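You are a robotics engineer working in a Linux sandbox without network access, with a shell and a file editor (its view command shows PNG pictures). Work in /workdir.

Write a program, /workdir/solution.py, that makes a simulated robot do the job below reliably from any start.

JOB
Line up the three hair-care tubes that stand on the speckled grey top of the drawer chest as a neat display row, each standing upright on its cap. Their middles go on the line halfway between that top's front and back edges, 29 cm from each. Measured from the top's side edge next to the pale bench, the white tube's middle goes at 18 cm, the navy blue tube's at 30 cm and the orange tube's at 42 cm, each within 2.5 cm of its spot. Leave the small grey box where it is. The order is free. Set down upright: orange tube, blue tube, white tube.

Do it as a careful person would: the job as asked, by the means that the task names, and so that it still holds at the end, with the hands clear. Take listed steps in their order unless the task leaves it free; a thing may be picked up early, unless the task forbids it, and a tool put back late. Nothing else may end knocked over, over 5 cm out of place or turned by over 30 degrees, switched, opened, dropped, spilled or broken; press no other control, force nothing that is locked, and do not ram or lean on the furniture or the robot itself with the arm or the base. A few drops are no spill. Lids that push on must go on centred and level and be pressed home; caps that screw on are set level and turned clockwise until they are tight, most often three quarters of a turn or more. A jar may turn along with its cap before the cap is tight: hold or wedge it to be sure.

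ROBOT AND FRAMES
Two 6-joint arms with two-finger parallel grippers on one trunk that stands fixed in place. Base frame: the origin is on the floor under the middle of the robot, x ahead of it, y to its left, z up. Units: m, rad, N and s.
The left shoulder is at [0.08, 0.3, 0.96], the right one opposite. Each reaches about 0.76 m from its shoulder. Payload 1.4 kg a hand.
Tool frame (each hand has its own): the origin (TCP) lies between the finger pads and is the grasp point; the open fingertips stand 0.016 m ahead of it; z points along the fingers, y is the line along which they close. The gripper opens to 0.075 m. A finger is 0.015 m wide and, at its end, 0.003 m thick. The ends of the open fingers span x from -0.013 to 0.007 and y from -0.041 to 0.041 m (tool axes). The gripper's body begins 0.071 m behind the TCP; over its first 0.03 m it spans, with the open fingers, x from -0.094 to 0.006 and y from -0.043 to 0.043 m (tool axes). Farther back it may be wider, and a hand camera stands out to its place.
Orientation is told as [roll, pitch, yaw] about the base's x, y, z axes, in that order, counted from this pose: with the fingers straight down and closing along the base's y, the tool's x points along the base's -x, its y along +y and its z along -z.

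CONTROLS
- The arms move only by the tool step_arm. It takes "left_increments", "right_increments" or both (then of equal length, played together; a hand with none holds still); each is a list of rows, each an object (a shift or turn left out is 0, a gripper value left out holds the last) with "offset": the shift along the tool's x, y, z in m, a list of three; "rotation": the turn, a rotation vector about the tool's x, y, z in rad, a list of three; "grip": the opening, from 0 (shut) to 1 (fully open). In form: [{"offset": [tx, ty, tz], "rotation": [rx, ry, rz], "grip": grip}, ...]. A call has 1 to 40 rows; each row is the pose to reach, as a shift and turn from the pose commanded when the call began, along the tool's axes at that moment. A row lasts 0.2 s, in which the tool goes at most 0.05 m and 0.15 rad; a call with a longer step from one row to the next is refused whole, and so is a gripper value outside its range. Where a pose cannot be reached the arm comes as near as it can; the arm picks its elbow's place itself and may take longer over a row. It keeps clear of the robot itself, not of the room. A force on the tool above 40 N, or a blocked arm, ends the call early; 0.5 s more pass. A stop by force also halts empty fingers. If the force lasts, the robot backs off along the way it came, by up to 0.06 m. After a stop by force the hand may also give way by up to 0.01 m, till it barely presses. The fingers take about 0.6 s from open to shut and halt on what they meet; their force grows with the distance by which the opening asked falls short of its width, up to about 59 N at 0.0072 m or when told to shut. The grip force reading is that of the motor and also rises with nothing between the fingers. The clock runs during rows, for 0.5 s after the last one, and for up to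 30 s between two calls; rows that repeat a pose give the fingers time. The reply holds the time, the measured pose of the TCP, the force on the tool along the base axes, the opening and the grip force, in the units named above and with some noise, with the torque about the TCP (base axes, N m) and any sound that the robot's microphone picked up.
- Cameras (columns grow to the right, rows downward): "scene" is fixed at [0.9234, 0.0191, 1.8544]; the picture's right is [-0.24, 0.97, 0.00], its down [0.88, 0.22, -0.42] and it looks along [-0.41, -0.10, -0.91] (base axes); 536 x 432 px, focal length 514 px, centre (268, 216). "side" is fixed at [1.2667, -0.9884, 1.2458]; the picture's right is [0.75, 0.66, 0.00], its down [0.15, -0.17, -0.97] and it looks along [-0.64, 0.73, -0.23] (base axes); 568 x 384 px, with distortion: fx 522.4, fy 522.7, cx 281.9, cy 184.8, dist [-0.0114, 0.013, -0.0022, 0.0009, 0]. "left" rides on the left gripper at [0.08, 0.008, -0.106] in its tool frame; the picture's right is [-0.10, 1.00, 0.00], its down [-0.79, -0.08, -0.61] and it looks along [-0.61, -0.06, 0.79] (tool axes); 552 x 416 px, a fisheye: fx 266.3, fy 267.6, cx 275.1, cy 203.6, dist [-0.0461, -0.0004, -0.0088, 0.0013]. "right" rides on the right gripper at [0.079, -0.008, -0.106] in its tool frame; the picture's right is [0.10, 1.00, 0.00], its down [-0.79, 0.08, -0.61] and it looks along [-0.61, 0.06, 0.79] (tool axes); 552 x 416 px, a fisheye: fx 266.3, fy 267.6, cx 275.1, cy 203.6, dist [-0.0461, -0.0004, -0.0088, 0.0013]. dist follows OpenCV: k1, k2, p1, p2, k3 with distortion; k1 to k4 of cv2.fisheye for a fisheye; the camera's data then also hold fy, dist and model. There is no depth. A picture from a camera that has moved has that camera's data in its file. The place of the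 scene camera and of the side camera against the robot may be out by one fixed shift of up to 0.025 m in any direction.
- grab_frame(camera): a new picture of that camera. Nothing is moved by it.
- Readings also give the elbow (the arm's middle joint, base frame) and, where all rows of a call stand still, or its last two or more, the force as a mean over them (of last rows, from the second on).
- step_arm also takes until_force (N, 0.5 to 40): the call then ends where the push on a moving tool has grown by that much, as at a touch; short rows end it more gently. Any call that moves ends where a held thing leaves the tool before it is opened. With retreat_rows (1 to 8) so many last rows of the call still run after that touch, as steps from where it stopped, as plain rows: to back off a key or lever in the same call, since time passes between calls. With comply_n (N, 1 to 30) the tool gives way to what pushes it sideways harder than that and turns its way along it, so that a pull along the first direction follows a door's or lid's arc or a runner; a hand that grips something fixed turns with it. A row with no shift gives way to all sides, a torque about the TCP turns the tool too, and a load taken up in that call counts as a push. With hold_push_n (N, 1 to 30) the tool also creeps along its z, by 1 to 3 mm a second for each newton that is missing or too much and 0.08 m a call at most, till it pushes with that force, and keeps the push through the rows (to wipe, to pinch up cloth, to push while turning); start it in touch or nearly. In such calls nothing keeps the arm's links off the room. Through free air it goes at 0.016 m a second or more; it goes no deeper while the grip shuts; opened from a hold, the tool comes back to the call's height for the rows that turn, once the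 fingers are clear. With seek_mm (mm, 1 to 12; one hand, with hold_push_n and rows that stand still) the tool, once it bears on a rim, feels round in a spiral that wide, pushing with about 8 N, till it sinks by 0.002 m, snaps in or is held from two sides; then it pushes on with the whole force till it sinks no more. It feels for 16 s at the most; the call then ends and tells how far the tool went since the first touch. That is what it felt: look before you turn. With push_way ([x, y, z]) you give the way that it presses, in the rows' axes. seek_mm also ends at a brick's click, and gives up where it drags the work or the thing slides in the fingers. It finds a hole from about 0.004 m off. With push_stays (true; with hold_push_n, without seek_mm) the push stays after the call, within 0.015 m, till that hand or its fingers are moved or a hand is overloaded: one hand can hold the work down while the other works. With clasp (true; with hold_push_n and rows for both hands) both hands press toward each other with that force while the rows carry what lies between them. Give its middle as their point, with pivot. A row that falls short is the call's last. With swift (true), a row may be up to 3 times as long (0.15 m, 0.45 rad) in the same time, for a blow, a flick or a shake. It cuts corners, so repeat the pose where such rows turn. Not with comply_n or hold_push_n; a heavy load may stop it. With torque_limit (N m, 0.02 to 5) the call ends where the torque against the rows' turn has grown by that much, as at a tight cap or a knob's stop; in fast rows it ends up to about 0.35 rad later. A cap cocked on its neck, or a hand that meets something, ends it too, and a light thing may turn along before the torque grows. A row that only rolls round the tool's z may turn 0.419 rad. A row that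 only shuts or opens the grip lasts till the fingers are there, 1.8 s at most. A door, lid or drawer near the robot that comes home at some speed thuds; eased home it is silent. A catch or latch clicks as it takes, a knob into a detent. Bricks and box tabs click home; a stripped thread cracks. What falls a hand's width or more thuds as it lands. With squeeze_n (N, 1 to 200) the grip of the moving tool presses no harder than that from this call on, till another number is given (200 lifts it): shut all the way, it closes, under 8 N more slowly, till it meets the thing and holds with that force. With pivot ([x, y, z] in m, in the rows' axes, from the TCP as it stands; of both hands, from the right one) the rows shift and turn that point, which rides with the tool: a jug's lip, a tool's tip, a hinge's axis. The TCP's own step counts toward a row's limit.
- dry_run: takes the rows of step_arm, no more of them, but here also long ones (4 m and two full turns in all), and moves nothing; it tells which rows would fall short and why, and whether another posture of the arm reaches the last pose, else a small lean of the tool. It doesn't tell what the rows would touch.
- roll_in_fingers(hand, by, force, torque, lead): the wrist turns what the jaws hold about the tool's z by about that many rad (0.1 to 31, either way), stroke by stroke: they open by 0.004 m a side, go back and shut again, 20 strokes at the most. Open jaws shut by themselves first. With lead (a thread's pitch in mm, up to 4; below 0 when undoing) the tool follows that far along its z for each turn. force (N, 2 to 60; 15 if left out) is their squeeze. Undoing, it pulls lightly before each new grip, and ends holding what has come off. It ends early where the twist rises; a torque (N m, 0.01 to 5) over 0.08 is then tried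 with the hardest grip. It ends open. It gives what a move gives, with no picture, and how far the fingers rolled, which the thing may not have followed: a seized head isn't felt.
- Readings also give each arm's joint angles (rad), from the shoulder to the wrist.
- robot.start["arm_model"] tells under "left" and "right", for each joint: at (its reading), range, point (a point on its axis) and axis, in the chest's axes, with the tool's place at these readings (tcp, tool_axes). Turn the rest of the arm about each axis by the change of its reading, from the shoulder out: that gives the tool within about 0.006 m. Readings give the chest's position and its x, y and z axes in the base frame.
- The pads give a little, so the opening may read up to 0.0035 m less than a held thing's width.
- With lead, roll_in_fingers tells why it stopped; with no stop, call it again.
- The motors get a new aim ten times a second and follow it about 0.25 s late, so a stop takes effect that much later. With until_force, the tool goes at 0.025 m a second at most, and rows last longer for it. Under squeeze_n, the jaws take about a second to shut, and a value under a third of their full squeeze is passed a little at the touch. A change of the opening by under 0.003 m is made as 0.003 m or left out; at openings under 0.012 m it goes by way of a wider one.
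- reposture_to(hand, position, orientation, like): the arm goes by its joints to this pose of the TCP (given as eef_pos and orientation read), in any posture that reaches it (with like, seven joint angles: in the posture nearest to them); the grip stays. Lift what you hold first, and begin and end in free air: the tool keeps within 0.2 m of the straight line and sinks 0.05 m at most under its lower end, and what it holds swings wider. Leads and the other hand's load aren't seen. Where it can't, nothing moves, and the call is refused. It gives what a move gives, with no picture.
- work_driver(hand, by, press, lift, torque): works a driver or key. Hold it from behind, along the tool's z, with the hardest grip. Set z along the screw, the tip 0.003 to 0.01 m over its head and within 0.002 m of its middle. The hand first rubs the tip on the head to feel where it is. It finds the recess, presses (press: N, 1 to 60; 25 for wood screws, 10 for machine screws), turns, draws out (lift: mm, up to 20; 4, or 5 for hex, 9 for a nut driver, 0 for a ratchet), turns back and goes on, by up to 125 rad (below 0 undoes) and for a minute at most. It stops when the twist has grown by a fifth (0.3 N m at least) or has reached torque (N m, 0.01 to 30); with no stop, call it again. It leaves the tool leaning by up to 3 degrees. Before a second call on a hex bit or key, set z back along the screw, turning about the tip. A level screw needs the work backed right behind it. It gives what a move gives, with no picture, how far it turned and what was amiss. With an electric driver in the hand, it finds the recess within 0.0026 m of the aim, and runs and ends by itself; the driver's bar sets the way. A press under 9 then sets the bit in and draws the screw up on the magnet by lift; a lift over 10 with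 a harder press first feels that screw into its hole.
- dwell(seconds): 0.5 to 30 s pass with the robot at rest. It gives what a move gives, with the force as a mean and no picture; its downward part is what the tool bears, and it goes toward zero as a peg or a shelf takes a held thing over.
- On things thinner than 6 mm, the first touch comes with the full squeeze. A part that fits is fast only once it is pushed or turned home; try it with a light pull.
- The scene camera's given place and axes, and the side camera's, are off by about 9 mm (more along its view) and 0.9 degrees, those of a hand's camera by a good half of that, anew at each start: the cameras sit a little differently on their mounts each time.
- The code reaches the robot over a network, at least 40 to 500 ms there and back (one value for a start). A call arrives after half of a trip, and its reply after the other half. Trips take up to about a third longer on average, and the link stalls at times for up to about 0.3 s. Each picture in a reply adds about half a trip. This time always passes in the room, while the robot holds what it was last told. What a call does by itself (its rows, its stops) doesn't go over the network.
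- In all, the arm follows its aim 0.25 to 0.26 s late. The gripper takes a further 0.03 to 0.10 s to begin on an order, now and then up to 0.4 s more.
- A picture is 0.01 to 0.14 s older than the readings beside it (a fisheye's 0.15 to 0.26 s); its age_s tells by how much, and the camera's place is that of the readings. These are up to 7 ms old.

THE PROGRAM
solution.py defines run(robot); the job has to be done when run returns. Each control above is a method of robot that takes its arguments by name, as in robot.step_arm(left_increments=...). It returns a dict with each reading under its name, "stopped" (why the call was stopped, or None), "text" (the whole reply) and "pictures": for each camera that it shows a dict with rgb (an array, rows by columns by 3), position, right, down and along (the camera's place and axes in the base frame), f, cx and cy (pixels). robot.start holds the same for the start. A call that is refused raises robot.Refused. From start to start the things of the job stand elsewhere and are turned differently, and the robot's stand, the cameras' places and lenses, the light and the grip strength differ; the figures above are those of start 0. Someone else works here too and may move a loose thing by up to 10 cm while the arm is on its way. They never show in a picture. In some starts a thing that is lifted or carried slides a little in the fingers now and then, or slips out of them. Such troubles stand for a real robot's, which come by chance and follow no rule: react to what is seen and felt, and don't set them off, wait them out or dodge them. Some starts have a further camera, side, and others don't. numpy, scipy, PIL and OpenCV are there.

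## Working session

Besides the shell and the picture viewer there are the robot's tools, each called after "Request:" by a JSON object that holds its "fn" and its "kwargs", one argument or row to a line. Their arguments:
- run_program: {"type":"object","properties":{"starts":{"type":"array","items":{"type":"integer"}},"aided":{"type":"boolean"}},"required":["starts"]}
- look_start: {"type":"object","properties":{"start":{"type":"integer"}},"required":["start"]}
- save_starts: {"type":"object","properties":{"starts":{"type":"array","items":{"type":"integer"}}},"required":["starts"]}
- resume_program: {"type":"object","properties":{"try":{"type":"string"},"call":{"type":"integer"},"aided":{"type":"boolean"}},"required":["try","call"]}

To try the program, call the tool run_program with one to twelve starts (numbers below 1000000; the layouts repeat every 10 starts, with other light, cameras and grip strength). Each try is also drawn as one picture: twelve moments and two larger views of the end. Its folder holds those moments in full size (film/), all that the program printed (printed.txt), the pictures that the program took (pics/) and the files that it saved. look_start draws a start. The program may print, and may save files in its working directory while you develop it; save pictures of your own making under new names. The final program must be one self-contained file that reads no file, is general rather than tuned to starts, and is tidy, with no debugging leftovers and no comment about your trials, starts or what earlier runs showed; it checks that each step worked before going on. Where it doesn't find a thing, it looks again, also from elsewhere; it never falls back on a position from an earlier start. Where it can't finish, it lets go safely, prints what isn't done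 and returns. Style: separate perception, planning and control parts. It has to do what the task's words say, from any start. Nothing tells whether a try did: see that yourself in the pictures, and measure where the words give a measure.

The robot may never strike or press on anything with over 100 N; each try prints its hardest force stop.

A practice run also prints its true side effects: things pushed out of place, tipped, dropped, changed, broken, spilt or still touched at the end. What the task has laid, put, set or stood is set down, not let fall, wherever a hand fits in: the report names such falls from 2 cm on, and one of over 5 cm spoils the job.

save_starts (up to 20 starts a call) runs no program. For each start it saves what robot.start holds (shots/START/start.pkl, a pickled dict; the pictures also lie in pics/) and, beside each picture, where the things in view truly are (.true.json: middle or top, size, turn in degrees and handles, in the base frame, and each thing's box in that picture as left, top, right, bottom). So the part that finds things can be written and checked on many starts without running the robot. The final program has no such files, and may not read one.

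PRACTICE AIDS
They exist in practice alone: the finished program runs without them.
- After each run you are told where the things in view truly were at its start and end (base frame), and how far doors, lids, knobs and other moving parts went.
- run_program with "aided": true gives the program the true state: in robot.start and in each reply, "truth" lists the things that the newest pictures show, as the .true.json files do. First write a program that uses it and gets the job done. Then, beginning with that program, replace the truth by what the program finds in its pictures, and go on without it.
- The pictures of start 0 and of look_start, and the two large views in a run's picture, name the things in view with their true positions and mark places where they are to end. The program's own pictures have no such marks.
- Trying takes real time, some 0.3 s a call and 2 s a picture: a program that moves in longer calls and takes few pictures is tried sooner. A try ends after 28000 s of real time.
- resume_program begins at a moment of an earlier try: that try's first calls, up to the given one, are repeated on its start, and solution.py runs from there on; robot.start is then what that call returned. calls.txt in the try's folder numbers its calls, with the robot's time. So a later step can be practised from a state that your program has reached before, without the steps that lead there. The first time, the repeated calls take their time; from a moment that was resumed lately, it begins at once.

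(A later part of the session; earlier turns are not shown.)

```bash
cd /workdir && cat src/b2_top.py src/b3_tube.py
```

```text
class TopFinder:
    """Finds the top's edges where its speckle ends. Only changes of brightness along an edge count as
    speckle, so that the edge itself and straight lines beside it do not."""
    CELL = 0.004
    AHEAD = np.array([0.62, 0.0, TOP_HEIGHT])

    def __init__(self, view):
        self.view = view
        grey = view.rgb.mean(-1)
        around = cv2.medianBlur(grey.astype(np.uint8), 31)
        self.maps = blur(np.dstack([np.log(grey + 40), np.log((around + 10.0) / (grey + 10))]).astype(np.float32), 0.7)
        light, _, shown = self.look(self.AHEAD + self.grid(0.2))
        self.grain = np.median(cv2.blur(np.abs(np.diff(light, append=0)), (11, 3))[shown])

    def grid(self, half):
        return np.moveaxis(np.mgrid[-half:half:self.CELL, -half:half:self.CELL, :1], 0, -1)[:, :, 0]

    def look(self, points):
        """Brightness, darkness against the surroundings, and visibility at points."""
        pixels = self.view.project(points)
        return (*np.moveaxis(sample(self.maps, pixels), -1, 0), self.view.shows(pixels))

    def speckle(self, change, dark):
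        """From 0 to 1: how much a stretch looks like the top, rather than smooth or like a dark groove."""
        return np.clip(2.2 * change / self.grain - 0.75, 0.0, 1.0) * np.clip(1.6 - dark / 0.12, 0.0, 1.0)

    def outline(self):
        """Rough x, y, z and yaw of the best speckled rectangle before the robot, from bird's-eye views."""
        grid, best = self.grid(0.62), (-np.inf, None)
        half = round((TOP_DEPTH + TOP_WIDTH) / 4 / self.CELL)
        for yaw in np.radians(np.arange(-45, 45, 2.5)):
            places = Pose(self.AHEAD, about_z(yaw)).apply(grid)
            light, dark, shown = self.look(places)
            total = np.zeros_like(light)
            for flip in np.asarray, np.transpose:
                speckle = self.speckle(*(cv2.blur(part, (11, 3)) for part in (np.abs(np.diff(flip(light), append=0)), flip(dark))))
                known = cv2.erode(flip(shown).astype(np.uint8), np.ones((9, 13)), borderValue=0)
                total += flip(cv2.blur(known * (2 * speckle - 1), (2 * half, 2 * half)))
                for way in -1, 1:
                    step = known * (np.roll(speckle, 2 * way, 0) - np.roll(speckle, -2 * way, 0))
                    line = cv2.blur(step, (2 * half, 1)) / np.sqrt(cv2.blur(known * 1.0, (2 * half, 1)) + 0.05)
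                    on_edge = np.roll(cv2.dilate(line, np.ones((3, 1))), -way * half, 0)
                    within = cv2.dilate(line, np.ones((2 * half - 15, 1)))
                    total += flip(on_edge - within)
            total[np.abs(grid).max(-1) > 0.3] = -np.inf
            k = np.unravel_index(total.argmax(), total.shape)
            best = max(best, (total[k], (*places[k], yaw)))
        return np.array(best[1])

    def strips(self, tops, offsets):
        """Brightness, speckle and visibility on lines beside the edges of tops, by top, edge, offset and piece."""
        outward = direction(np.radians([0, 90, 180, 270]))[:, None, None, None]
        half = np.array([TOP_DEPTH, TOP_WIDTH, TOP_DEPTH, TOP_WIDTH])[:, None, None, None, None] / 2
        along = np.arange(-70, 70).reshape(10, 14, 1) * self.CELL
        local = outward * (half + np.reshape(offsets, (-1, 1, 1, 1))) + np.cross(UP, outward) * along
        points = tops[:, None, :3] + local.reshape(-1, 3) @ np.swapaxes(about_z(tops[:, 3]), 1, 2)
        light, dark, shown = (values.reshape((len(tops),) + local.shape[:-1]) for values in self.look(points))
        return light.mean(-1), self.speckle(np.abs(np.diff(light)).mean(-1), dark.mean(-1)), shown.all((2, 4))

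    def evidence(self, tops):
        light, speckle, shown = self.strips(tops, [-0.005, -0.002, 0.002, 0.005])
        inside, outside = speckle[:, :, :2].mean(2), speckle[:, :, 2:].mean(2)
        step = np.sqrt(np.abs(light[:, :, 1] - light[:, :, 2]) + 0.01) - 0.1
        return ((inside - outside + 3 * step * speckle[:, :, 0]) * shown).mean(-1)

    def bench_side(self, top):
        """The quarter turns that bring y to the open side, across from the speckled top that adjoins."""
        _, speckle, shown = self.strips(top[None], np.linspace(0.05, 0.15, 8))
        adjoining = ((np.median(speckle, 2) - 0.5) * shown).sum(-1)[0]
        self.debug = adjoining.round(1)
        return int(adjoining.argmax()) - 3

    def score(self, tops):
        return self.evidence(tops).sum(-1) - 0.05 * ((tops[:, 2] - TOP_HEIGHT) / 0.02)**2

    def rescaled(self, top):
        """Tries each height that the camera's error allows, with each shift across either pair of edges."""
        shifts, camera, tops = np.arange(-0.021, 0.0215, 0.002), self.view.pose.place, []
        for height in TOP_HEIGHT + np.arange(-0.044, 0.045, 0.004):
            centre = camera + (top[:3] - camera) * (height - camera[2]) / (top[2] - camera[2])
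            axes = about_z(top[3])[:, :2]
            evidence = self.evidence(np.c_[centre + np.outer(shifts, axes.sum(1)), np.full(len(shifts), top[3])])
            best = [shifts[evidence[:, first::2].sum(1).argmax()] for first in (0, 1)]
            tops.append(np.r_[centre + axes @ best, top[3]])
        return tops[self.score(np.array(tops)).argmax()]

    def find(self):
        """The top's pose, with y toward the pale bench; None if its edges are not clear."""
        top = self.outline()
        top[3] += self.bench_side(top) * np.pi / 2
        top, _ = climb(self.score, top, [0.008, 0.008, 0.012, 0.015], rounds=9, count=64)
        top, _ = climb(self.score, self.rescaled(top), [0.001, 0.001, 0.002, 0.003], rounds=5, count=64)
        evidence = self.evidence(top[None])[0]
        self.debug = self.debug, evidence.round(2), round(float(self.grain), 4)
        return Pose(top[:3], about_z(top[3])) if min(evidence[::2].sum(), evidence[1::2].sum()) > 0.6 else None


def top_colour(view, top, smooth):
    """The top's own colour at each pixel: a robust fit of a constant, or of a smooth quadratic."""
    def terms(pixels):
        u, v = np.moveaxis(pixels / view.size - 0.5, -1, 0)
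        return np.stack([np.ones_like(u)] + ([u, v, u * u, u * v, v * v] if smooth else []), -1)

    pixels = view.project(top.apply(np.mgrid[-0.27:0.27:40j, -0.28:0.28:40j, :1].reshape(3, -1).T))
    pixels = pixels[view.shows(pixels)]
    colours = np.log(sample(blur(view.rgb, 1.5), pixels) + 1)
    fitted = np.median(colours, 0)
    for scale in 0.25, 0.15, 0.08, 0.08:
        weight = 1 / (1 + ((colours - fitted)**2).sum(-1, keepdims=True) / (3 * scale**2))
        factors = np.linalg.lstsq(weight * terms(pixels), weight * colours, rcond=None)[0]
        fitted = terms(pixels) @ factors
    everywhere = np.mgrid[:view.size[0], :view.size[1]].T
    return np.exp(np.clip(terms(everywhere) @ factors, fitted.min(0), fitted.max(0)))


def tint(colour, softness, light_weight):
    """Colours relative to the top's as two bounded hue coordinates and a bounded brightness."""
    red, green, blue = np.moveaxis(colour, -1, 0)
    total = red + green + blue + 0.3
    hue = np.stack([(red - green) / 1.414, (2 * blue - red - green) / 2.449], -1) / total[..., None]
    hue /= np.sqrt((hue**2).sum(-1, keepdims=True) + softness**2)
    return np.concatenate([hue, light_weight * np.tanh(np.log(total / 3.3) / 0.35)[..., None]], -1).astype(np.float32)


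class Skin:
    """A tube's surface as small patches: their middles, their areas as outward vectors, and their colours."""

    def __init__(self, make, rows, columns):
        lower = np.linspace(0, BAND_HEIGHT, 2 * max(1, rows // 6) + 1)
        heights = np.r_[lower, np.linspace(BAND_HEIGHT, make.length, rows + 1)[1:]][:, None]
        angles = np.linspace(0, 2 * np.pi, columns + 1)
        wide, thick = make.section(heights)
        corners = np.stack(np.broadcast_arrays(wide * np.cos(angles), thick * np.sin(angles), heights), -1)
        rising, falling = corners[1:, 1:] - corners[:-1, :-1], corners[1:, :-1] - corners[:-1, 1:]
        self.areas = (np.cross(rising, falling) / 2).reshape(-1, 3)
        self.points = ((corners[1:, 1:] + corners[:-1, :-1] + corners[1:, :-1] + corners[:-1, 1:]) / 4).reshape(-1, 3)
        self.colours = self.paint(make)

    def paint(self, make):
        x, y, z = self.points.T
        along = (z - BAND_HEIGHT) / (make.length - BAND_HEIGHT)
        parts = [(z < BAND_HEIGHT / 2, make.cap), (z < BAND_HEIGHT, make.band),
                 ((y < 0) & (np.hypot(x / 0.022, (along - 0.45) / 0.275) < 1), make.label),
                 ((y < 0) & (np.hypot(x / 0.016, (along - 0.795) / 0.07) < 1), make.band),
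                 ((y > 0) & (np.abs(x) < 0.0205) & (along > 0.02) & (along < 0.91), make.label)]
        return np.select([where[:, None] for where, _ in parts], [np.array(COLOURS[name]) for _, name in parts],
                         np.array(COLOURS[make.body]))


class Matcher:
    """Rates poses of a tube by how much of a picture's colours its skin explains."""

    def __init__(self, view, grey, softness, light_weight):
        self.view, self.style = view, (softness, light_weight)
        self.tints = tint(blur(view.rgb, 0.6) / grey, *self.style)
        self.blurred = {}

    def compare(self, skin, places, axes, sigma=0.0):
        """Sums over the visible patches of expected times seen, expected squared, and seen squared."""
        if sigma not in self.blurred:
            self.blurred[sigma] = blur(self.tints, sigma) if sigma else self.tints
        camera = ((self.view.pose.place - places)[:, None] @ axes)[:, 0]
        facing = np.maximum(camera @ skin.areas.T - (skin.points * skin.areas).sum(-1), 0)
        square = (camera**2).sum(-1)[:, None] - 2 * camera @ skin.points.T + (skin.points**2).sum(-1)
        weight = facing / (square * np.sqrt(square)) * self.view.focal.prod()
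        seen = sample(self.blurred[sigma], self.view.project(places[:, None] + skin.points @ np.swapaxes(axes, 1, 2)))
        expected = tint(skin.colours, *self.style)
        return (weight * (seen * expected).sum(-1)).sum(-1), weight @ (expected**2).sum(-1), (weight * (seen**2).sum(-1)).sum(-1)

    def rate(self, skin, places, axes, sigma=0.0):
        """The strength of each match, and its likeness: near 1 where the tube is seen, near 0 where it is not."""
        shared, expected, seen = self.compare(skin, places, axes, sigma)
        strength = shared / np.sqrt(expected + 1e-9)
        return strength, strength / np.sqrt(np.maximum(seen, 0.4 * expected) + 1e-9)

    def score(self, skin, places, axes, sigma=0.0):
        strength, likeness = self.rate(skin, places, axes, sigma)
        return strength * np.abs(likeness)**POWER

    def likeness(self, skin, pose):
        return float(self.rate(skin, pose.place[None], pose.axes[None])[1][0])


POWER = 2
SKINS = {name: Skin(make, 24, 28) for name, make in MAKES.items()}
ROUGH_SKINS = {name: Skin(make, 7, 8) for name, make in MAKES.items()}
POSTURES = (Pose(np.zeros(3), np.eye(3)),
            Pose(np.array([-0.09, 0, CAP_RADIUS]), turn([0, np.pi / 2 + 0.04, 0]) @ about_z(np.pi / 2)),
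            Pose(np.array([-0.09, 0, CAP_RADIUS]), turn([0, np.pi / 2 + 0.04, 0]) @ about_z(-np.pi / 2)))


def resting(posture, level, spots):
    """Places and axes of a tube that stands or lies at spots (x, y, yaw)."""
    spin = about_z(spots[:, 2])
    return spots * [1, 1, 0] + level * UP + spin @ posture.place, spin @ posture.axes


def refine_resting(matcher, name, posture, level, spot, reach):
    for sigma, spread in (2.0, [reach, reach, 30 * reach]), (0.0, [0.002, 0.002, 0.08]):
        spot, score = climb(lambda spots: matcher.score(SKINS[name], *resting(posture, level, spots), sigma),
                            spot, spread, rounds=5, count=40)
    places, axes = resting(posture, level, spot[None])
    return score, Pose(places[0], axes[0])


def search_top(matcher, name, top):
    """The best match of a tube anywhere on the top, standing or lying, as its score and pose."""
    level, found = top.place[2], []
    grid = top.apply(np.mgrid[-0.29:0.29:0.016, -0.30:0.30:0.016, :1].reshape(3, -1).T)
    for posture, turns in zip(POSTURES, (4, 16, 16)):
        spots = np.vstack([np.c_[grid[:, :2], np.full(len(grid), yaw)] for yaw in np.arange(turns) * 2 * np.pi / turns])
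        scores = matcher.score(ROUGH_SKINS[name], *resting(posture, level, spots), 3.0)
        spot = spots[scores.argmax()]
        near = np.mgrid[-0.012:0.013:0.006, -0.012:0.013:0.006, :2 * np.pi:np.pi / 12].reshape(3, -1).T + spot
        spot = near[matcher.score(SKINS[name], *resting(posture, level, near), 2.0).argmax()]
        found.append(refine_resting(matcher, name, posture, level, spot, 0.005))
    search_top.debug = [round(f[0], 1) for f in found]
    return max(found, key=lambda match: match[0])
```

```bash
cd /workdir && cat src/c_plan.py
```

```text
# ----------------------------------------------------------------------------------------------------------
# Planning
# ----------------------------------------------------------------------------------------------------------

SLANT = np.radians(70)      # of the fingers from straight down: keeps the hand's body behind a tube's crimp
GRIP_HEIGHT = 0.09          # above the cap's end, just over the tube's centre of mass
STAND_OFF = 0.11
LIFT = 0.015                # a tube is carried this low, so that it cannot fall far
TRAVEL_HEIGHT = 0.305       # of the TCP above the top: the hand camera then clears the tallest tube
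TRAVEL_RADIUS = 0.55
HEADINGS = np.radians(np.arange(-80, 81, 8.0))
MOVE_COST = 3.0

# The open hand as balls in the tool frame: x, y, z, radius.
HAND_BALLS = np.array(
    [(x, side * y, z, radius) for side in (-1, 1) for x, y, z, radius in (
        (-0.003, 0.038, 0.008, 0.009), (-0.008, 0.036, -0.020, 0.015), (-0.010, 0.044, -0.055, 0.019),
        (-0.055, 0.044, -0.058, 0.019), (-0.018, 0.024, -0.088, 0.026), (-0.070, 0.024, -0.088, 0.026))]
    + [(-0.044, 0, -0.125, 0.034), (-0.044, 0, -0.170, 0.038), (-0.100, 0, -0.166, 0.035),
       (0.035, 0, -0.112, 0.014), (0.082, 0, -0.112, 0.022)])
FOREARM_RADIUS = 0.036


def hand_axes(heading, slant=SLANT):
    """The tool's axes with the fingers pointing toward a heading and closing level."""
    return about_z(heading) @ turn([0.0, -slant, 0.0]) @ FINGERS_DOWN


class Arm:
    """An arm's links: a turning base, three joints that pitch in one plane, and a wrist that yaws and rolls."""

    def __init__(self, start, side):
        model = start["arm_model"][side]
        chest = Pose(np.array(start["chest position"]), np.array(start["chest axes"]).T)
        joints = [index for index, axis in enumerate(model["axis"]) if any(axis)]
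        point = chest.apply(np.array(model["point"])[joints])
        axis = np.array(model["axis"])[joints] @ chest.axes.T
        tool = chest @ Pose(np.array(model["tcp"]), np.array(model["tool_axes"]).T)
        centre = point[4] + axis[4] * ((point[5] - point[4]) @ axis[4])
        self.base = point[0] * [1, 1, 0]
        outward = unit((point[3] - self.base) * [1, 1, 0])
        chain = np.array([[(p - self.base) @ outward, p[2]] for p in (*point[1:4], centre)])
        links = np.diff(chain, axis=0)
        self.shoulder, self.lengths = chain[0], np.linalg.norm(links, axis=1)
        self.wrist = tool.inverse().apply(centre)
        ranges = np.array(model["range"])[joints]
        bends = np.diff(np.r_[0.0, np.arctan2(links[:, 0], links[:, 1] + 1e-9) % (2 * np.pi)])
        bends = (bends + np.pi) % (2 * np.pi) - np.pi
        pitch_ranges = ranges[1:4] + (bends - np.array(model["at"])[joints][1:4])[:, None]
        self.ranges = np.vstack([pitch_ranges, ranges[4:] - ranges[4:].mean(1, keepdims=True)])

    def solve(self, place, axes):
        """For tool poses: the balls that fill hand and forearm, and the slack left in reach and joints (m)."""
        centre = place + axes @ self.wrist
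        reach = (centre - self.base) * [1, 1, 0]
        outward = unit(reach)
        across = np.cross(UP, outward)
        fingers = axes[..., 2]
        last = np.arctan2((fingers * outward).sum(-1), fingers[..., 2]) % (2 * np.pi)
        upper, fore, short = self.lengths
        far = np.linalg.norm(reach, axis=-1) - short * np.sin(last) - self.shoulder[0]
        high = centre[..., 2] - short * np.cos(last) - self.shoulder[1]
        span = np.hypot(far, high)
        first = np.arctan2(far, high) - np.arccos(np.clip((upper**2 + span**2 - fore**2) / (2 * upper * span), -1, 1))
        second = np.arctan2(far - upper * np.sin(first), high - upper * np.cos(first))
        unrolled = np.cross(across, np.sin(last)[..., None] * outward + np.cos(last)[..., None] * UP)
        angles = np.stack([first, second - first, last - second, np.arcsin(np.clip((fingers * across).sum(-1), -1, 1)),
                           np.arccos(np.clip((axes[..., 0] * unrolled).sum(-1), -1, 1))], -1)
        play = np.minimum(angles - self.ranges[:, 0], self.ranges[:, 1] - angles).min(-1)
        back = fore * np.array([0.0, 0.25, 0.5])
        out = (self.shoulder[0] + far)[..., None] - back * np.sin(second)[..., None]
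        height = (self.shoulder[1] + high)[..., None] - back * np.cos(second)[..., None]
        forearm = self.base + out[..., None] * outward[..., None, :] + height[..., None] * UP
        hand = place[..., None, :] + HAND_BALLS[:, :3] @ np.swapaxes(axes, -1, -2)
        return np.concatenate([hand, forearm], -2), np.minimum(upper + fore - span, 0.35 * play)

    def overhead(self, place, level):
        """Where the tool travels above a place: clear of the tubes and within reach."""
        reach = (place - self.base) * [1, 1, 0]
        radius = np.linalg.norm(reach, axis=-1, keepdims=True)
        return self.base + reach * np.minimum(1.0, TRAVEL_RADIUS / radius) + (level + TRAVEL_HEIGHT) * UP

    def rest(self, level):
        return Pose(self.base + [0.27, 0.0, level + TRAVEL_HEIGHT], hand_axes(0.0))


BALL_RADII = np.r_[HAND_BALLS[:, 3], [FOREARM_RADIUS] * 3]


def posts_of(name, tube):
    """A tube as upright posts (x, y, radius, top) that enclose it."""
    make = MAKES[name]
    if is_standing(tube):
        wing = make.crimp / 2 - 0.012
        points, radii = [(0, 0, make.length), (wing, 0, make.length), (-wing, 0, make.length)], [CAP_RADIUS, 0.012, 0.012]
        places = tube.apply(points)
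        return np.c_[places[:, :2], radii, places[:, 2]]
    places = tube.apply(np.linspace(0.015, make.length - 0.015, 5)[:, None] * UP)
    return np.c_[places[:, :2], np.linspace(CAP_RADIUS, make.crimp / 2, 5) + 0.003, places[:, 2] + CAP_RADIUS]


def clearance(centres, radii, posts):
    """The least gap between a set of balls and the posts, for each set."""
    gap = np.full(centres.shape[:-1], np.inf)
    for x, y, radius, top in posts:
        beside = np.hypot(centres[..., 0] - x, centres[..., 1] - y) - radius
        above = centres[..., 2] - top
        gap = np.minimum(gap, np.where(above > 0, np.hypot(np.maximum(beside, 0), above), beside))
    return (gap - radii).min(-1)


def strain(gap, slack):
    """The cost of passing things closely or of working at the end of the arm's range."""
    cost = 4 * np.maximum(0, 0.04 / np.maximum(gap, 0.003) - 1)**1.5 + 8 * np.maximum(0, 1 - slack / 0.035)**2
    return np.where((gap < 0.003) | (slack < 0.004), np.inf, cost)


@dataclass(frozen=True)
class Move:
    """One hand takes one standing tube along a path of (x, y, heading), low over the top."""
    name: str
    side: str
    path: np.ndarray
    cost: float

    def outcome(self, layout):
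        tube = layout.tubes[self.name]
        end = Pose(np.r_[self.path[-1, :2], tube.place[2]], about_z(self.path[-1, 2] - self.path[0, 2]) @ tube.axes)
        return layout.with_tube(self.name, end)


def total_cost(moves):
    return sum(move.cost for move in moves)


def outcome(layout, moves):
    for move in moves:
        layout = move.outcome(layout)
    return layout


def open_places(layout, spacing):
    """A grid of places well inside the top, from the robot's edge to just beyond the row."""
    grid = np.mgrid[-TOP_DEPTH / 2 + 0.065:0.05:spacing, -TOP_WIDTH / 2 + 0.06:TOP_WIDTH / 2 - 0.055:spacing]
    places = np.c_[grid.reshape(2, -1).T, np.zeros(grid[0].size)]
    facing = 1 if layout.top.axes[0, 0] > 0 else -1
    return layout.top.apply(places * [facing, 1, 1])


class Planner:
    def __init__(self, arms):
        self.arms = arms

    def posts(self, layout, name, side):
        """All that a hand has to keep clear of while it handles the named tube."""
        level = layout.top.place[2]
        robot = [(*self.arms[side].base[:2], 0.06, level + 0.1)]
        robot += [(*arm.rest(level).place[:2] - [0.06, 0], 0.08, level + 0.6)
                  for other, arm in self.arms.items() if other != side]
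        tubes = [posts_of(other, tube) for other, tube in layout.tubes.items() if other != name]
        return np.vstack([robot, layout.clutter, *tubes])

    def lane(self, side, foot, headings):
        """Balls and slack on the way between a grip, its stand-off and the travel height, per heading."""
        arm = self.arms[side]
        grip = foot + GRIP_HEIGHT * UP
        stand_off = grip - STAND_OFF * direction(headings)
        above = arm.overhead(stand_off, foot[2])
        places = np.concatenate([np.linspace(grip, stand_off, 5), np.linspace(stand_off, above, 4)[1:]])
        return arm.solve(places, hand_axes(headings))

    def best_lanes(self, side, foot, posts):
        balls, slack = self.lane(side, foot, HEADINGS)
        askew = HEADINGS - bearing(foot - self.arms[side].base)
        costs = strain(clearance(balls, BALL_RADII, posts).min(0), slack.min(0)) + askew**2
        order = [k for k in np.argsort(costs)[:3] if np.isfinite(costs[k])]
        return HEADINGS[order], costs[order]

    def sweep(self, side, level, start, end):
        """The tube's foot, the arm's balls and its slack along straight legs between (x, y, heading)s."""
        way = np.linspace(start, end, 10)
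        feet = way * [1, 1, 0] + (level + LIFT / 2) * UP
        return (feet, *self.arms[side].solve(feet + GRIP_HEIGHT * UP, hand_axes(way[..., 2])))

    def legs(self, side, foot, lanes, corners, posts):
        """For each corner, the best of the lanes at a place to start or end a straight leg with, and its cost."""
        headings, costs = lanes
        ends = np.c_[np.tile(foot[:2], (len(headings), 1)), headings][:, None]
        feet, balls, slack = self.sweep(side, foot[2], ends, corners)
        gap = np.minimum(clearance(balls, BALL_RADII, posts), clearance(feet[..., None, :], 0.03, posts))
        way = corners - ends
        costs = (costs[:, None] + strain(gap.min(0), slack.min(0)) / 2
                 + 3 * np.linalg.norm(way[..., :2], axis=-1) + 0.3 * np.abs(way[..., 2]))
        return ends[costs.argmin(0), 0], costs.min(0)

    def carry(self, layout, name, side, end, grip_heading=None):
        """The cheapest move of a tube to a place with one hand, straight or round one corner; None if it has none."""
        start = np.r_[layout.tubes[name].place[:2], end[2]]
        posts = self.posts(layout, name, side)
        takes = self.best_lanes(side, start, posts) if grip_heading is None else (np.array([grip_heading]), np.zeros(1))
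        leaves = self.best_lanes(side, end, posts)
        if not len(takes[0]) or not len(leaves[0]):
            return None
        best = None
        for places in (start + end)[None] / 2, open_places(layout, 0.05):
            radial = bearing(places - self.arms[side].base)
            corners = np.vstack([np.c_[places[:, :2], radial + askew] for askew in np.radians([-32, -16, 0, 16, 32])])
            firsts, first_costs = self.legs(side, start, takes, corners, posts)
            lasts, last_costs = self.legs(side, end, leaves, corners, posts)
            costs = MOVE_COST + first_costs + last_costs
            k = int(costs.argmin())
            if costs[k] < (best.cost if best else np.inf):
                best = Move(name, side, np.array([firsts[k], corners[k], lasts[k]]), float(costs[k]))
            if best and best.cost < MOVE_COST + takes[1][0] + leaves[1][0] + 3 * flat_distance(start, end) + 0.4:
                break
        return best

    def move_to(self, layout, name, end):
        moves = [self.carry(layout, name, side, end) for side in self.arms]
        return min(filter(None, moves), key=lambda move: move.cost, default=None)

    def in_order(self, layout, names, known):
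        """Straight to their spots: as many of the named tubes as can go there, in the cheapest order."""
        plans = [[]]
        for name in names:
            key = (name, frozenset(names))
            if key not in known:
                known[key] = self.move_to(layout, name, layout.spot(name))
            if known[key]:
                rest = [other for other in names if other != name]
                plans.append([known[key]] + self.in_order(known[key].outcome(layout), rest, known))
        return min(plans, key=lambda moves: (-len(moves), total_cost(moves)))

    def swept_balls(self, moves, level):
        """Centres and radii of all that the hand and its tube pass through in these moves."""
        parts = [np.zeros((0, 4))]
        for move in moves:
            feet, balls, _ = self.sweep(move.side, level, move.path[:-1], move.path[1:])
            lanes = [self.lane(move.side, np.r_[x, y, level], np.array([heading]))[0] for x, y, heading in move.path[::2]]
            for centres, radii in [(feet, 0.035)] + [(group, BALL_RADII) for group in (balls, *lanes)]:
                parts.append(np.c_[centres.reshape(-1, 3), np.broadcast_to(radii, centres.shape[:-1]).ravel()])
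        swept = np.vstack(parts)
        return swept[:, :3], swept[:, 3]

    def with_parking(self, layout, names, parked):
        """Plans that park one tube out of the way, bring the others to their spots, and the parked one last."""
        level = layout.top.place[2]
        without = replace(layout, tubes={name: tube for name, tube in layout.tubes.items() if name != parked})
        between = self.in_order(without, [name for name in names if name != parked], {})
        centres, radii = self.swept_balls(between, level)
        after = outcome(without, between)
        tube, spot = layout.tubes[parked], layout.spot(parked)
        options = []
        for place in open_places(layout, 0.05):
            gap = clearance(centres, radii, [(*place[:2], 0.033, level + MAKES[parked].length)]) if between else np.inf
            lanes = [min((cost for side in self.arms
                          for cost in self.best_lanes(side, place, self.posts(state, parked, side))[1]), default=np.inf)
                     for state in (layout, after)]
            near_edge = 40 * max(0.0, 0.1 - layout.inset(place))
            extra = float(strain(gap, np.inf)) + near_edge
            detour = flat_distance(tube.place, place) + flat_distance(place, spot)
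            if np.isfinite(extra + sum(lanes)) and flat_distance(tube.place, place) > 0.04:
                options.append((extra + sum(lanes) + 3 * detour, extra, place))
        for _, extra, place in sorted(options, key=lambda option: option[0])[:8]:
            aside = self.move_to(layout, parked, place)
            back = aside and self.move_to(after.with_tube(parked, aside.outcome(layout).tubes[parked]), parked, spot)
            if back:
                yield [replace(aside, cost=aside.cost + extra), *between, back]

    def next_move(self, layout, names):
        """The first move of the best plan for the named standing tubes, or None."""
        def rank(moves):
            return len(set(names) - {move.name for move in moves}), total_cost(moves)

        plans = [self.in_order(layout, names, {})]
        if rank(plans[0]) > (0, (len(names) + 1) * (MOVE_COST + 1)):
            for parked, tube in layout.tubes.items():
                if is_standing(tube):
                    plans.extend(self.with_parking(layout, names, parked))
        moves = min(plans, key=rank)
        return moves[0] if moves else None
```

```bash
cd /workdir && cat src/d_control.py; cat dev/aid.py dev/data.py dev/t_scene.py solution.py
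```

```text
# ----------------------------------------------------------------------------------------------------------
# Control
# ----------------------------------------------------------------------------------------------------------

SQUEEZE = 25.0
LAST_LOOK = 0.042           # from the tube's axis: the fingertips cannot touch it yet
LOAD_LEAD = np.array([0.006, 0.0, 0.024, 0.0, -0.06, 0.0])
IN_PLANE = np.array([1.0, 0.0, 1.0, 0.0, 1.0, 0.0])
HELD_WIDTH = (0.022, 0.069)
GOOD_MISS = 0.013
MAX_MOVES = 16


class Setback(Exception):
    """A step did not work out; the job goes on from a fresh look."""


class Hand:
    """One arm's motion. Its aim leads the wanted pose by as much as the soft joints give way."""

    def __init__(self, robot, side, arm):
        self.robot, self.side, self.arm = robot, side, arm
        self.read(robot.start)
        self.aim = self.want = self.pose
        self.lead = np.zeros(6)

    def read(self, reply):
        axes = Rotation.from_euler("xyz", reply[f"{self.side}_orientation"]).as_matrix() @ FINGERS_DOWN
        self.pose = Pose(np.array(reply[f"{self.side}_eef_pos"]), axes)
        self.width = reply[f"{self.side}_width"]

    @property
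    def holds(self):
        return HELD_WIDTH[0] < self.width < HELD_WIDTH[1]

    def plane(self, place):
        return about_z(bearing(place - self.arm.base))

    def error(self):
        """What is missing to the wanted pose: shift and turn, in the arm's own upright plane."""
        plane = self.plane(self.want.place)
        return np.r_[(self.want.place - self.pose.place) @ plane, turn_vector(self.want.axes @ self.pose.axes.T) @ plane]

    def play(self, aims, grips=None, **options):
        """Sends aims as the rows of one call."""
        rows = []
        for aim in aims:
            local = self.aim.inverse() @ aim
            rows.append({"offset": local.place.tolist(), "rotation": turn_vector(local.axes).tolist()})
        for row, grip in zip(rows, grips or ()):
            row["grip"] = float(grip)
        reply = self.robot.step_arm(**{f"{self.side}_increments": rows}, **options)
        self.read(reply)
        self.aim = aims[-1]
        if reply["stopped"]:
            self.aim = self.want = self.pose
            self.lead = np.zeros(6)
            raise Setback(f"the {self.side} hand was stopped: {reply['stopped']}")

    def glide(self, *wants, step=0.02):
        """Moves through the wanted poses on straight lines, by at most a step in each row."""
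        aims = [self.aim]
        for want in wants:
            plane = self.plane(want.place)
            first, last = aims[-1], Pose(want.place + plane @ self.lead[:3], turn(plane @ self.lead[3:]) @ want.axes)
            angle = np.linalg.norm(turn_vector(last.axes @ first.axes.T))
            count = int(max(np.linalg.norm(last.place - first.place) / step, angle / min(4 * step, 0.14))) + 1
            aims += [first.toward(last, (k + 1) / count) for k in range(count)]
        self.want = wants[-1]
        for k in range(1, len(aims), 40):
            self.play(aims[k:k + 40])

    def settle(self, within, rounds=3):
        """Trims the lead until the hand is where it is wanted."""
        for _ in range(rounds):
            error = self.error()
            if np.linalg.norm(error[:3]) < within and np.linalg.norm(error[3:]) < 8 * within:
                return
            self.lead = np.clip(self.lead + 0.8 * error, -0.06 * np.r_[1, 1, 1, 3, 3, 3], 0.06 * np.r_[1, 1, 1, 3, 3, 3])
            self.glide(self.want, step=0.01)

    def shut(self):
        self.play([self.aim], [0.0], squeeze_n=SQUEEZE)

    def open(self):
        grips = np.linspace(min(1.0, self.width / 0.075), 1.0, 4).tolist()
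        self.play([self.aim] * len(grips), grips)


class Job:
    def __init__(self, robot, eyes=None):
        self.robot = robot
        arms = {side: Arm(robot.start, side) for side in ("left", "right")}
        self.hands = {side: Hand(robot, side, arm) for side, arm in arms.items()}
        self.planner = Planner(arms)
        self.eyes = eyes
        self.layout = None

    @property
    def level(self):
        return self.layout.top.place[2] if self.layout else TOP_HEIGHT

    def survey(self):
        self.layout = self.eyes.survey(self.hands)
        return self.layout

    def rise(self, hand):
        hand.lead = np.zeros(6)
        if hand.want.place[2] < self.level + TRAVEL_HEIGHT - 0.02:
            hand.glide(Pose(hand.arm.overhead(hand.want.place, self.level), hand.want.axes), step=0.03)

    def rest(self, hand):
        rest = hand.arm.rest(self.level)
        if np.linalg.norm(hand.want.place - rest.place) > 0.01:
            self.rise(hand)
            hand.glide(rest, step=0.04)

    @staticmethod
    def grip_pose(tube, heading, back=0.0):
        """The tool's pose square to a tube's axis, this far short of gripping it."""
        lean = turn(swing(UP, tube.axes[:, 2]))
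        return Pose(tube.place + lean @ (GRIP_HEIGHT * UP - back * direction(heading)), lean @ hand_axes(heading))

    def check_unmoved(self, planned):
        for name, tube in self.survey().tubes.items():
            if name not in planned.tubes or flat_distance(tube.place, planned.tubes[name].place) > 0.015:
                raise Setback(f"the {name} tube has been moved")

    def take(self, hand, move):
        planned, heading = self.layout, move.path[0, 2]
        tube = planned.tubes[move.name]
        stand_off = self.grip_pose(tube, heading, STAND_OFF)
        hand.glide(Pose(hand.arm.overhead(stand_off.place, self.level), stand_off.axes), step=0.04)
        self.check_unmoved(planned)
        hand.glide(stand_off, step=0.025)
        self.check_unmoved(planned)
        for back in LAST_LOOK, 0.0:
            tube = self.eyes.sight(hand, move.name, tube)
            if tube is None or flat_distance(tube.place, planned.tubes[move.name].place) > 0.04:
                raise Setback(f"the {move.name} tube is not in front of the hand")
            ahead = (tube.place - hand.pose.place) @ direction(heading)
            if not back:
                hand.want = self.grip_pose(tube, heading, ahead)
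                hand.glide(hand.want, step=0.01)
                hand.settle(0.003)
            hand.glide(self.grip_pose(tube, heading, back), step=0.014)
            hand.lead += 0.6 * IN_PLANE * hand.error()
        hand.shut()
        if not hand.holds:
            raise Setback(f"the fingers missed the {move.name} tube")
        return tube

    def carry(self, hand, move, tube):
        heading = move.path[0, 2]
        held = self.eyes.sight(hand, move.name, tube, held=True)
        grasp, free_lead = hand.pose, hand.lead * IN_PLANE
        origin = np.r_[self.layout.tubes[move.name].place[:2], heading]

        def pose_at(point, height):
            spin = about_z(point[2] - heading)
            return Pose(held.place + np.r_[point[:2] - origin[:2], height] + spin @ (grasp.place - held.place), spin @ grasp.axes)

        hand.lead = free_lead + LOAD_LEAD
        hand.glide(pose_at(origin, LIFT), step=0.012)
        hand.settle(0.005)
        self.eyes.sight(hand, move.name, tube, held=True)
        self.survey()
        for start, end in zip([origin, *move.path[1:-1]], move.path[1:]):
            count = int(np.hypot(flat_distance(start, end), 0.12 * (end[2] - start[2])) / 0.07) + 1
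            for point in np.linspace(start, end, count + 1)[1:]:
                hand.glide(pose_at(point, LIFT), step=0.016)
                hand.lead += 0.6 * IN_PLANE * hand.error()
                if not hand.holds:
                    raise Setback(f"the {move.name} tube slipped out")
        self.eyes.sight(hand, move.name, tube, held=True)
        self.survey()
        hand.settle(0.004)
        hand.glide(pose_at(end, -0.003), step=0.007)
        hand.lead = free_lead + hand.lead * (1 - IN_PLANE)
        hand.glide(hand.want, step=0.007)
        self.eyes.sight(hand, move.name, tube, held=True)
        hand.open()

    def withdraw(self, hand):
        if hand.width < 0.072:
            hand.open()
        if hand.want.place[2] < self.level + TRAVEL_HEIGHT - 0.02:
            ahead = direction(bearing(hand.want.axes[:, 2]))
            hand.glide(hand.want.shifted(-self.depth * ahead), step=0.016)
            self.rise(hand)

    def do(self):
        for hand in self.hands.values():
            hand.glide(hand.want.shifted(0.16 * UP), step=0.04)
            hand.glide(hand.arm.rest(self.level), step=0.04)
            if np.linalg.norm(hand.error()[:3]) > 0.01:
                hand.aim = hand.want = hand.pose
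                self.rest(hand)
        for _ in range(MAX_MOVES):
            layout = self.survey()
            names = [name for name, tube in layout.tubes.items() if is_standing(tube) and layout.miss(name) > GOOD_MISS]
            move = self.planner.next_move(layout, names) if names else None
            if move is None:
                break
            print(move.name, move.side, move.path.round(3).tolist(), round(move.cost, 1))
            hand = self.hands[move.side]
            for other in self.hands.values():
                if other is not hand:
                    self.rest(other)
            self.depth = 0.0
            try:
                tube = self.take(hand, move)
                self.depth = STAND_OFF
                self.carry(hand, move, tube)
            except Setback as setback:
                print(setback)
                self.depth = max(0.0, STAND_OFF - flat_distance(hand.want.place, layout.tubes[move.name].place), self.depth)
            self.withdraw(hand)
        for hand in self.hands.values():
            self.rest(hand)
        layout = self.survey()
        print({name: round(layout.miss(name), 3) for name in MAKES})
"""Development only: a recorder around the robot, and eyes that read the truth."""
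import pickle, sys, numpy as np
LIDS={'orange':'conditioner flip lid','navy':'hair mask flip lid','white':'scalp cream flip lid'}
def true_tubes(S,things):
    by={t['name']:t for t in things}; out={}
    for t in things:
        if t['name'].endswith('tube'):
            n=t['name'].split()[0]; lid=by.get(LIDS[n]); c=np.array(t['centre']); half=S.MAKES[n].length/2+.0035
            if lid is None: z=S.UP; x=S.direction(np.radians(t['yaw']))
            else: z=S.unit(c-np.array(lid['centre'])); x=np.array(lid['axis'])
            if t['tilt']==0: z=S.UP
            x=S.unit(x-z*(x@z))
            out[n]=S.Pose(c-z*(half+.0005),np.c_[x,np.cross(z,x),z])
    return out
class Recorder:
    def __init__(self,S,robot,verbose=True):
        self.S,self.robot,self.start,self.Refused=S,robot,robot.start,robot.Refused
        self.last=robot.start; self.truth=robot.start.get('truth'); self.log=[]; self.n=0; self.seen={}; self.verbose=verbose; self.text=[]
        S.print=lambda *a: self.say(*a)
    def say(self,*a):
        t=' '.join(map(str,a)); self.text.append('## '+t)
        if '[[' not in t: print(t)
    def __getattr__(self,name):
        f=getattr(self.robot,name)
        def call(**kw):
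            r=f(**kw); self.n+=1
            fr=sys._getframe(1); tags=[]
            while fr and len(tags)<8:
                tags.append(fr.f_code.co_name); fr=fr.f_back
            tags=[t for t in tags if t not in ('play','do','run','<module>','call','<lambda>','<listcomp>','main','_run_code','_run_module_as_main')][:3]
            if r.get('truth'): self.truth=r['truth']
            if name!='grab_frame': self.last=r
            self.log.append(dict(n=self.n,call=name,tags=tags,kw={k:v for k,v in kw.items() if 'increments' not in k},
                 side=next((k.split('_')[0] for k in kw if 'increments' in k),None),
                 reading={k:v for k,v in self.last.items() if k not in ('pictures','truth','text','arm_model')},truth=self.truth,
                 pics={c:{k:v for k,v in p.items() if k!='rgb'} for c,p in r.get('pictures',{}).items()}))
            if self.verbose:
                e=self.log[-1]; s=f"{self.n:3d} {self.last['clock']:6.1f} {'<'.join(tags):28s}"
                if e['side']:
                    h=e['side']; s+=f" {h[0]} {np.round(r[h+'_eef_pos'],3)} {np.round(np.degrees(r[h+'_orientation'])).astype(int)} w{r[h+'_width']*1e3:.1f} f{r[h+'_grasp_force']:.0f}"
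                else: s+=' '+str(kw.get('camera',''))
                if r.get('stopped'): s+=' STOP '+str(r['stopped'])
                if 'sound' in r['text'] or 'heard' in r['text']: s+=' '+' '.join(l for l in r['text'].split('\n') if 'sound' in l or 'heard' in l)
                if self.truth:
                    for n,t in true_tubes(self.S,self.truth).items():
                        v=np.r_[np.round((t.place-[0,0,.87])*1e3),round(np.degrees(t.tilt))].astype(int)
                        if n not in self.seen or np.abs(v-self.seen[n]).max()>0: s+=f' | {n} {v.tolist()}'
                        self.seen[n]=v
                    for t in self.truth:
                        if 'box' in t['name'] and 'hair' in t['name']:
                            if self.seen.get('box')!=t['centre']: s+=f" | box {t['centre']}"
                            self.seen['box']=t['centre']
                self.text.append(s)
            return r
        return call
    def save(self):
        pickle.dump(self.log,open('log.pkl','wb')); open('trace.txt','w').write('\n'.join(self.text)+'\n')
class TrueEyes:
    def __init__(self,S,rec): self.S,self.rec=S,rec; self.top=None; self.tubes={}
    def survey(self,hands):
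        S=self.S; self.rec.grab_frame(camera='scene'); cl=[]
        for t in self.rec.truth:
            if 'worktop' in t['name'] and 'supply chest' in t['name']: self.top=S.Pose(np.array(t['top']),np.eye(3))
            elif 'hair balm box' in t['name']: cl.append((*t['centre'][:2],.039,.998))
        self.tubes.update(true_tubes(S,self.rec.truth))
        return S.Layout(self.top,dict(self.tubes),np.array(cl).reshape(-1,4))
    def sight(self,hand,name,guess,held=False):
        self.rec.grab_frame(camera=hand.side)
        return true_tubes(self.S,self.rec.truth).get(name)
import sys,pickle,glob,numpy as np,os
sys.path.insert(0,'/workdir/dev'); sys.path.insert(0,'/workdir')
import core as S, aid
from PIL import Image
from events import hp
from montage import mont
np.set_printoptions(precision=3,suppress=True,linewidth=200)
def rundir(s):
    return sorted(glob.glob(f'/workdir/runs/00[678]_start{s}'))[-1] if isinstance(s,int) else s
def shots(s,cam=None):
    d=rundir(s); L=pickle.load(open(d+'/log.pkl','rb')); out=[]; top=None; box=None
    for e in L:
        for t in e['truth'] or []:
            if 'supply chest worktop' in t['name']: top=np.array(t['top'])
            if 'hair balm box' in t['name']: box=t
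    known={}; files=iter(sorted(f for f in glob.glob(d+'/pics/*.png') if '/000_' not in f))
    for e in L:
        if e['truth']: known={**known,**aid.true_tubes(S,e['truth'])}
        for c,p in e['pics'].items():
            f=next(files); assert f.endswith(c+'.png')
            if cam is None or c in cam:
                out.append(dict(e,cam=c,pic=p,file=f,tubes=known,top=top,box=box,run=d))
    return out
def picture(e):
    return dict(e['pic'],rgb=np.array(Image.open(e['file']))[...,:3])
def start(s): return pickle.load(open(f'/workdir/shots/{s}/start.pkl','rb'))
from data import *
import cv2,time
tops={s:S.Pose(*v) for s,v in pickle.load(open('dev/tops.pkl','rb')).items()}
R=[]
for s in map(int,sys.argv[1:]):
  E=shots(s,('scene',)); top=tops[s]
  for e in E[0],E[-1]:
    v=S.View(picture(e)); t=time.time(); M=S.Matcher(v,S.top_colour(v,top,True),.05,.5); o=''; bad=False
    for n,tt in e['tubes'].items():
        sc,p=S.search_top(M,n,top); loc=top.inverse()@p; err=(loc.place-(tt.place-e['top']))*1e3
        dy=np.degrees(S.bearing((tt.axes.T@loc.axes)[:,0])); q=M.likeness(S.SKINS[n],p); ra=S.search_top.debug[0]/max(S.search_top.debug[1:])
        R.append((*err[:2],q,ra,abs(dy)>90))
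        if np.hypot(*err[:2])>5.5 or q<.7 or ra<1.3 or abs((dy+90)%180-90)>10: print(f'{s:2d} {e["n"]} {n[0]} {err[0]:4.0f}{err[1]:4.0f} y{dy:5.0f} t{np.degrees(p.tilt):3.0f} q{q:.2f} {ra:.2f}')
R=np.array(R); print(np.median(R,0),R.mean(0))
import sys
sys.path.insert(0,'/workdir/dev')
import core as S, aid
def run(robot):
    rec=aid.Recorder(S,robot)
    try: S.Job(rec,aid.TrueEyes(S,rec)).do()
    finally: rec.save()
```

View /workdir/start0/pics/000_scene.png

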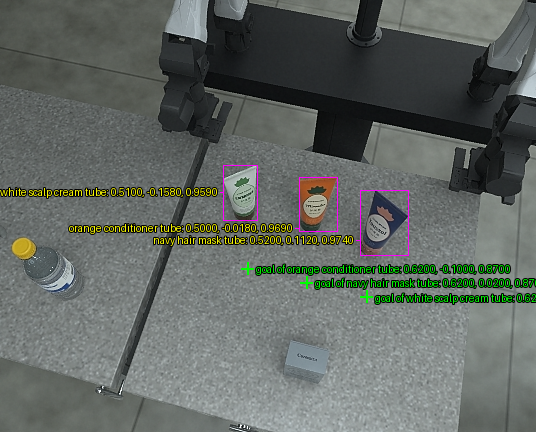

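```bash
cd /workdir && cat montage.py; cat dev/events.py; ls runs; ls shots; sed -n 1,70p runs/007_start1/trace.txt
```

```text
import pickle,sys,numpy as np,cv2
from PIL import Image
def mont(ims,cols,path):
    h=max(i.shape[0] for i in ims); w=max(i.shape[1] for i in ims)
    rows=(len(ims)+cols-1)//cols
    M=np.zeros((rows*h,cols*w,3),np.uint8)
    for k,i in enumerate(ims):
        M[k//cols*h:k//cols*h+i.shape[0],k%cols*w:k%cols*w+i.shape[1]]=i
    Image.fromarray(M).save(path)
if __name__=='__main__':
    for a in (0,10):
        ims=[]
        for s in range(a,a+10):
            d=pickle.load(open(f'shots/{s}/start.pkl','rb'))
            im=d['pictures']['scene']['rgb'].copy()
            cv2.putText(im,str(s),(5,25),0,0.9,(255,255,0),2)
            ims.append(im); print(s,list(d['pictures']),im.shape,d['pictures']['scene']['position'],d['pictures']['scene']['f'],d['pictures']['scene'].get('dist'),d['left_eef_pos'],d['right_eef_pos'])
        mont(ims,4,f'pics/m{a}.png')
import sys,pickle,glob,numpy as np
sys.path.insert(0,'/workdir/dev')
import core as S, aid
from scipy.spatial.transform import Rotation
def hp(r,h): return S.Pose(np.array(r[h+'_eef_pos']),Rotation.from_euler('xyz',r[h+'_orientation']).as_matrix()@S.FINGERS_DOWN)
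if __name__=='__main__':
  for d in sorted(sum((glob.glob(a) for a in sys.argv[1:]),[])):
    L=pickle.load(open(d+'/log.pkl','rb')); prev=None; out=[]; held=None
    for e in L:
        T=aid.true_tubes(S,e['truth']); r=e['reading']
        for t in e['truth']:
            if 'hair balm box' in t['name']: T['box']=S.Pose(np.array(t['centre']),np.eye(3))
        for n,t in T.items():
            near=[h for h in('left','right') if np.linalg.norm(hp(r,h).place-t.apply([0,0,.09]))<.03]
            if near and r[near[0]+'_width']<.07:
                loc=hp(r,near[0]).inverse()@t
                if held and held[0]==n:
                    ds=(loc.place-held[1].place)@loc.axes[:,2]; da=np.degrees(np.linalg.norm(S.swing(loc.axes[:,2],held[1].axes[:,2]))); dw=r[near[0]+'_width']-held[2]
                    if abs(ds)>.003 or da>3 or abs(dw)>.0004: out.append(f"{e['n']} {n} slide {ds*1e3:.0f}mm {da:.0f}deg dw {dw*1e3:.1f}")
                held=(n,loc,r[near[0]+'_width'])
            elif prev and n in prev and not near:
                if held and held[0]==n: held=None
                dd=np.linalg.norm(t.place-prev[n].place)
                if dd>.003: out.append(f"{e['n']} {e['tags'][:2]} {n} moved {dd*1e3:.0f} tilt {np.degrees(t.tilt):.0f}")
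            elif near and held and held[0]==n: held=None
        if r.get('stopped') and e['call']!='grab_frame': out.append(f"{e['n']} STOP {r['stopped']}")
        prev={**(prev or {}),**T}
    print(d,out)
002_start9
003_start0
004_start1
005_start7
006_start0
007_start1
007_start2
007_start3
007_start4
007_start5
007_start6
007_start7
007_start8
007_start9
008_start10
008_start11
008_start12
008_start13
008_start14
008_start15
008_start16
008_start17
008_start18
008_start19
0
1
10
11
12
13
14
15
16
17
18
19
2
3
4
5
6
7
8
9sed: can't read runs/007_start1/trace.txt: No such file or directory
```

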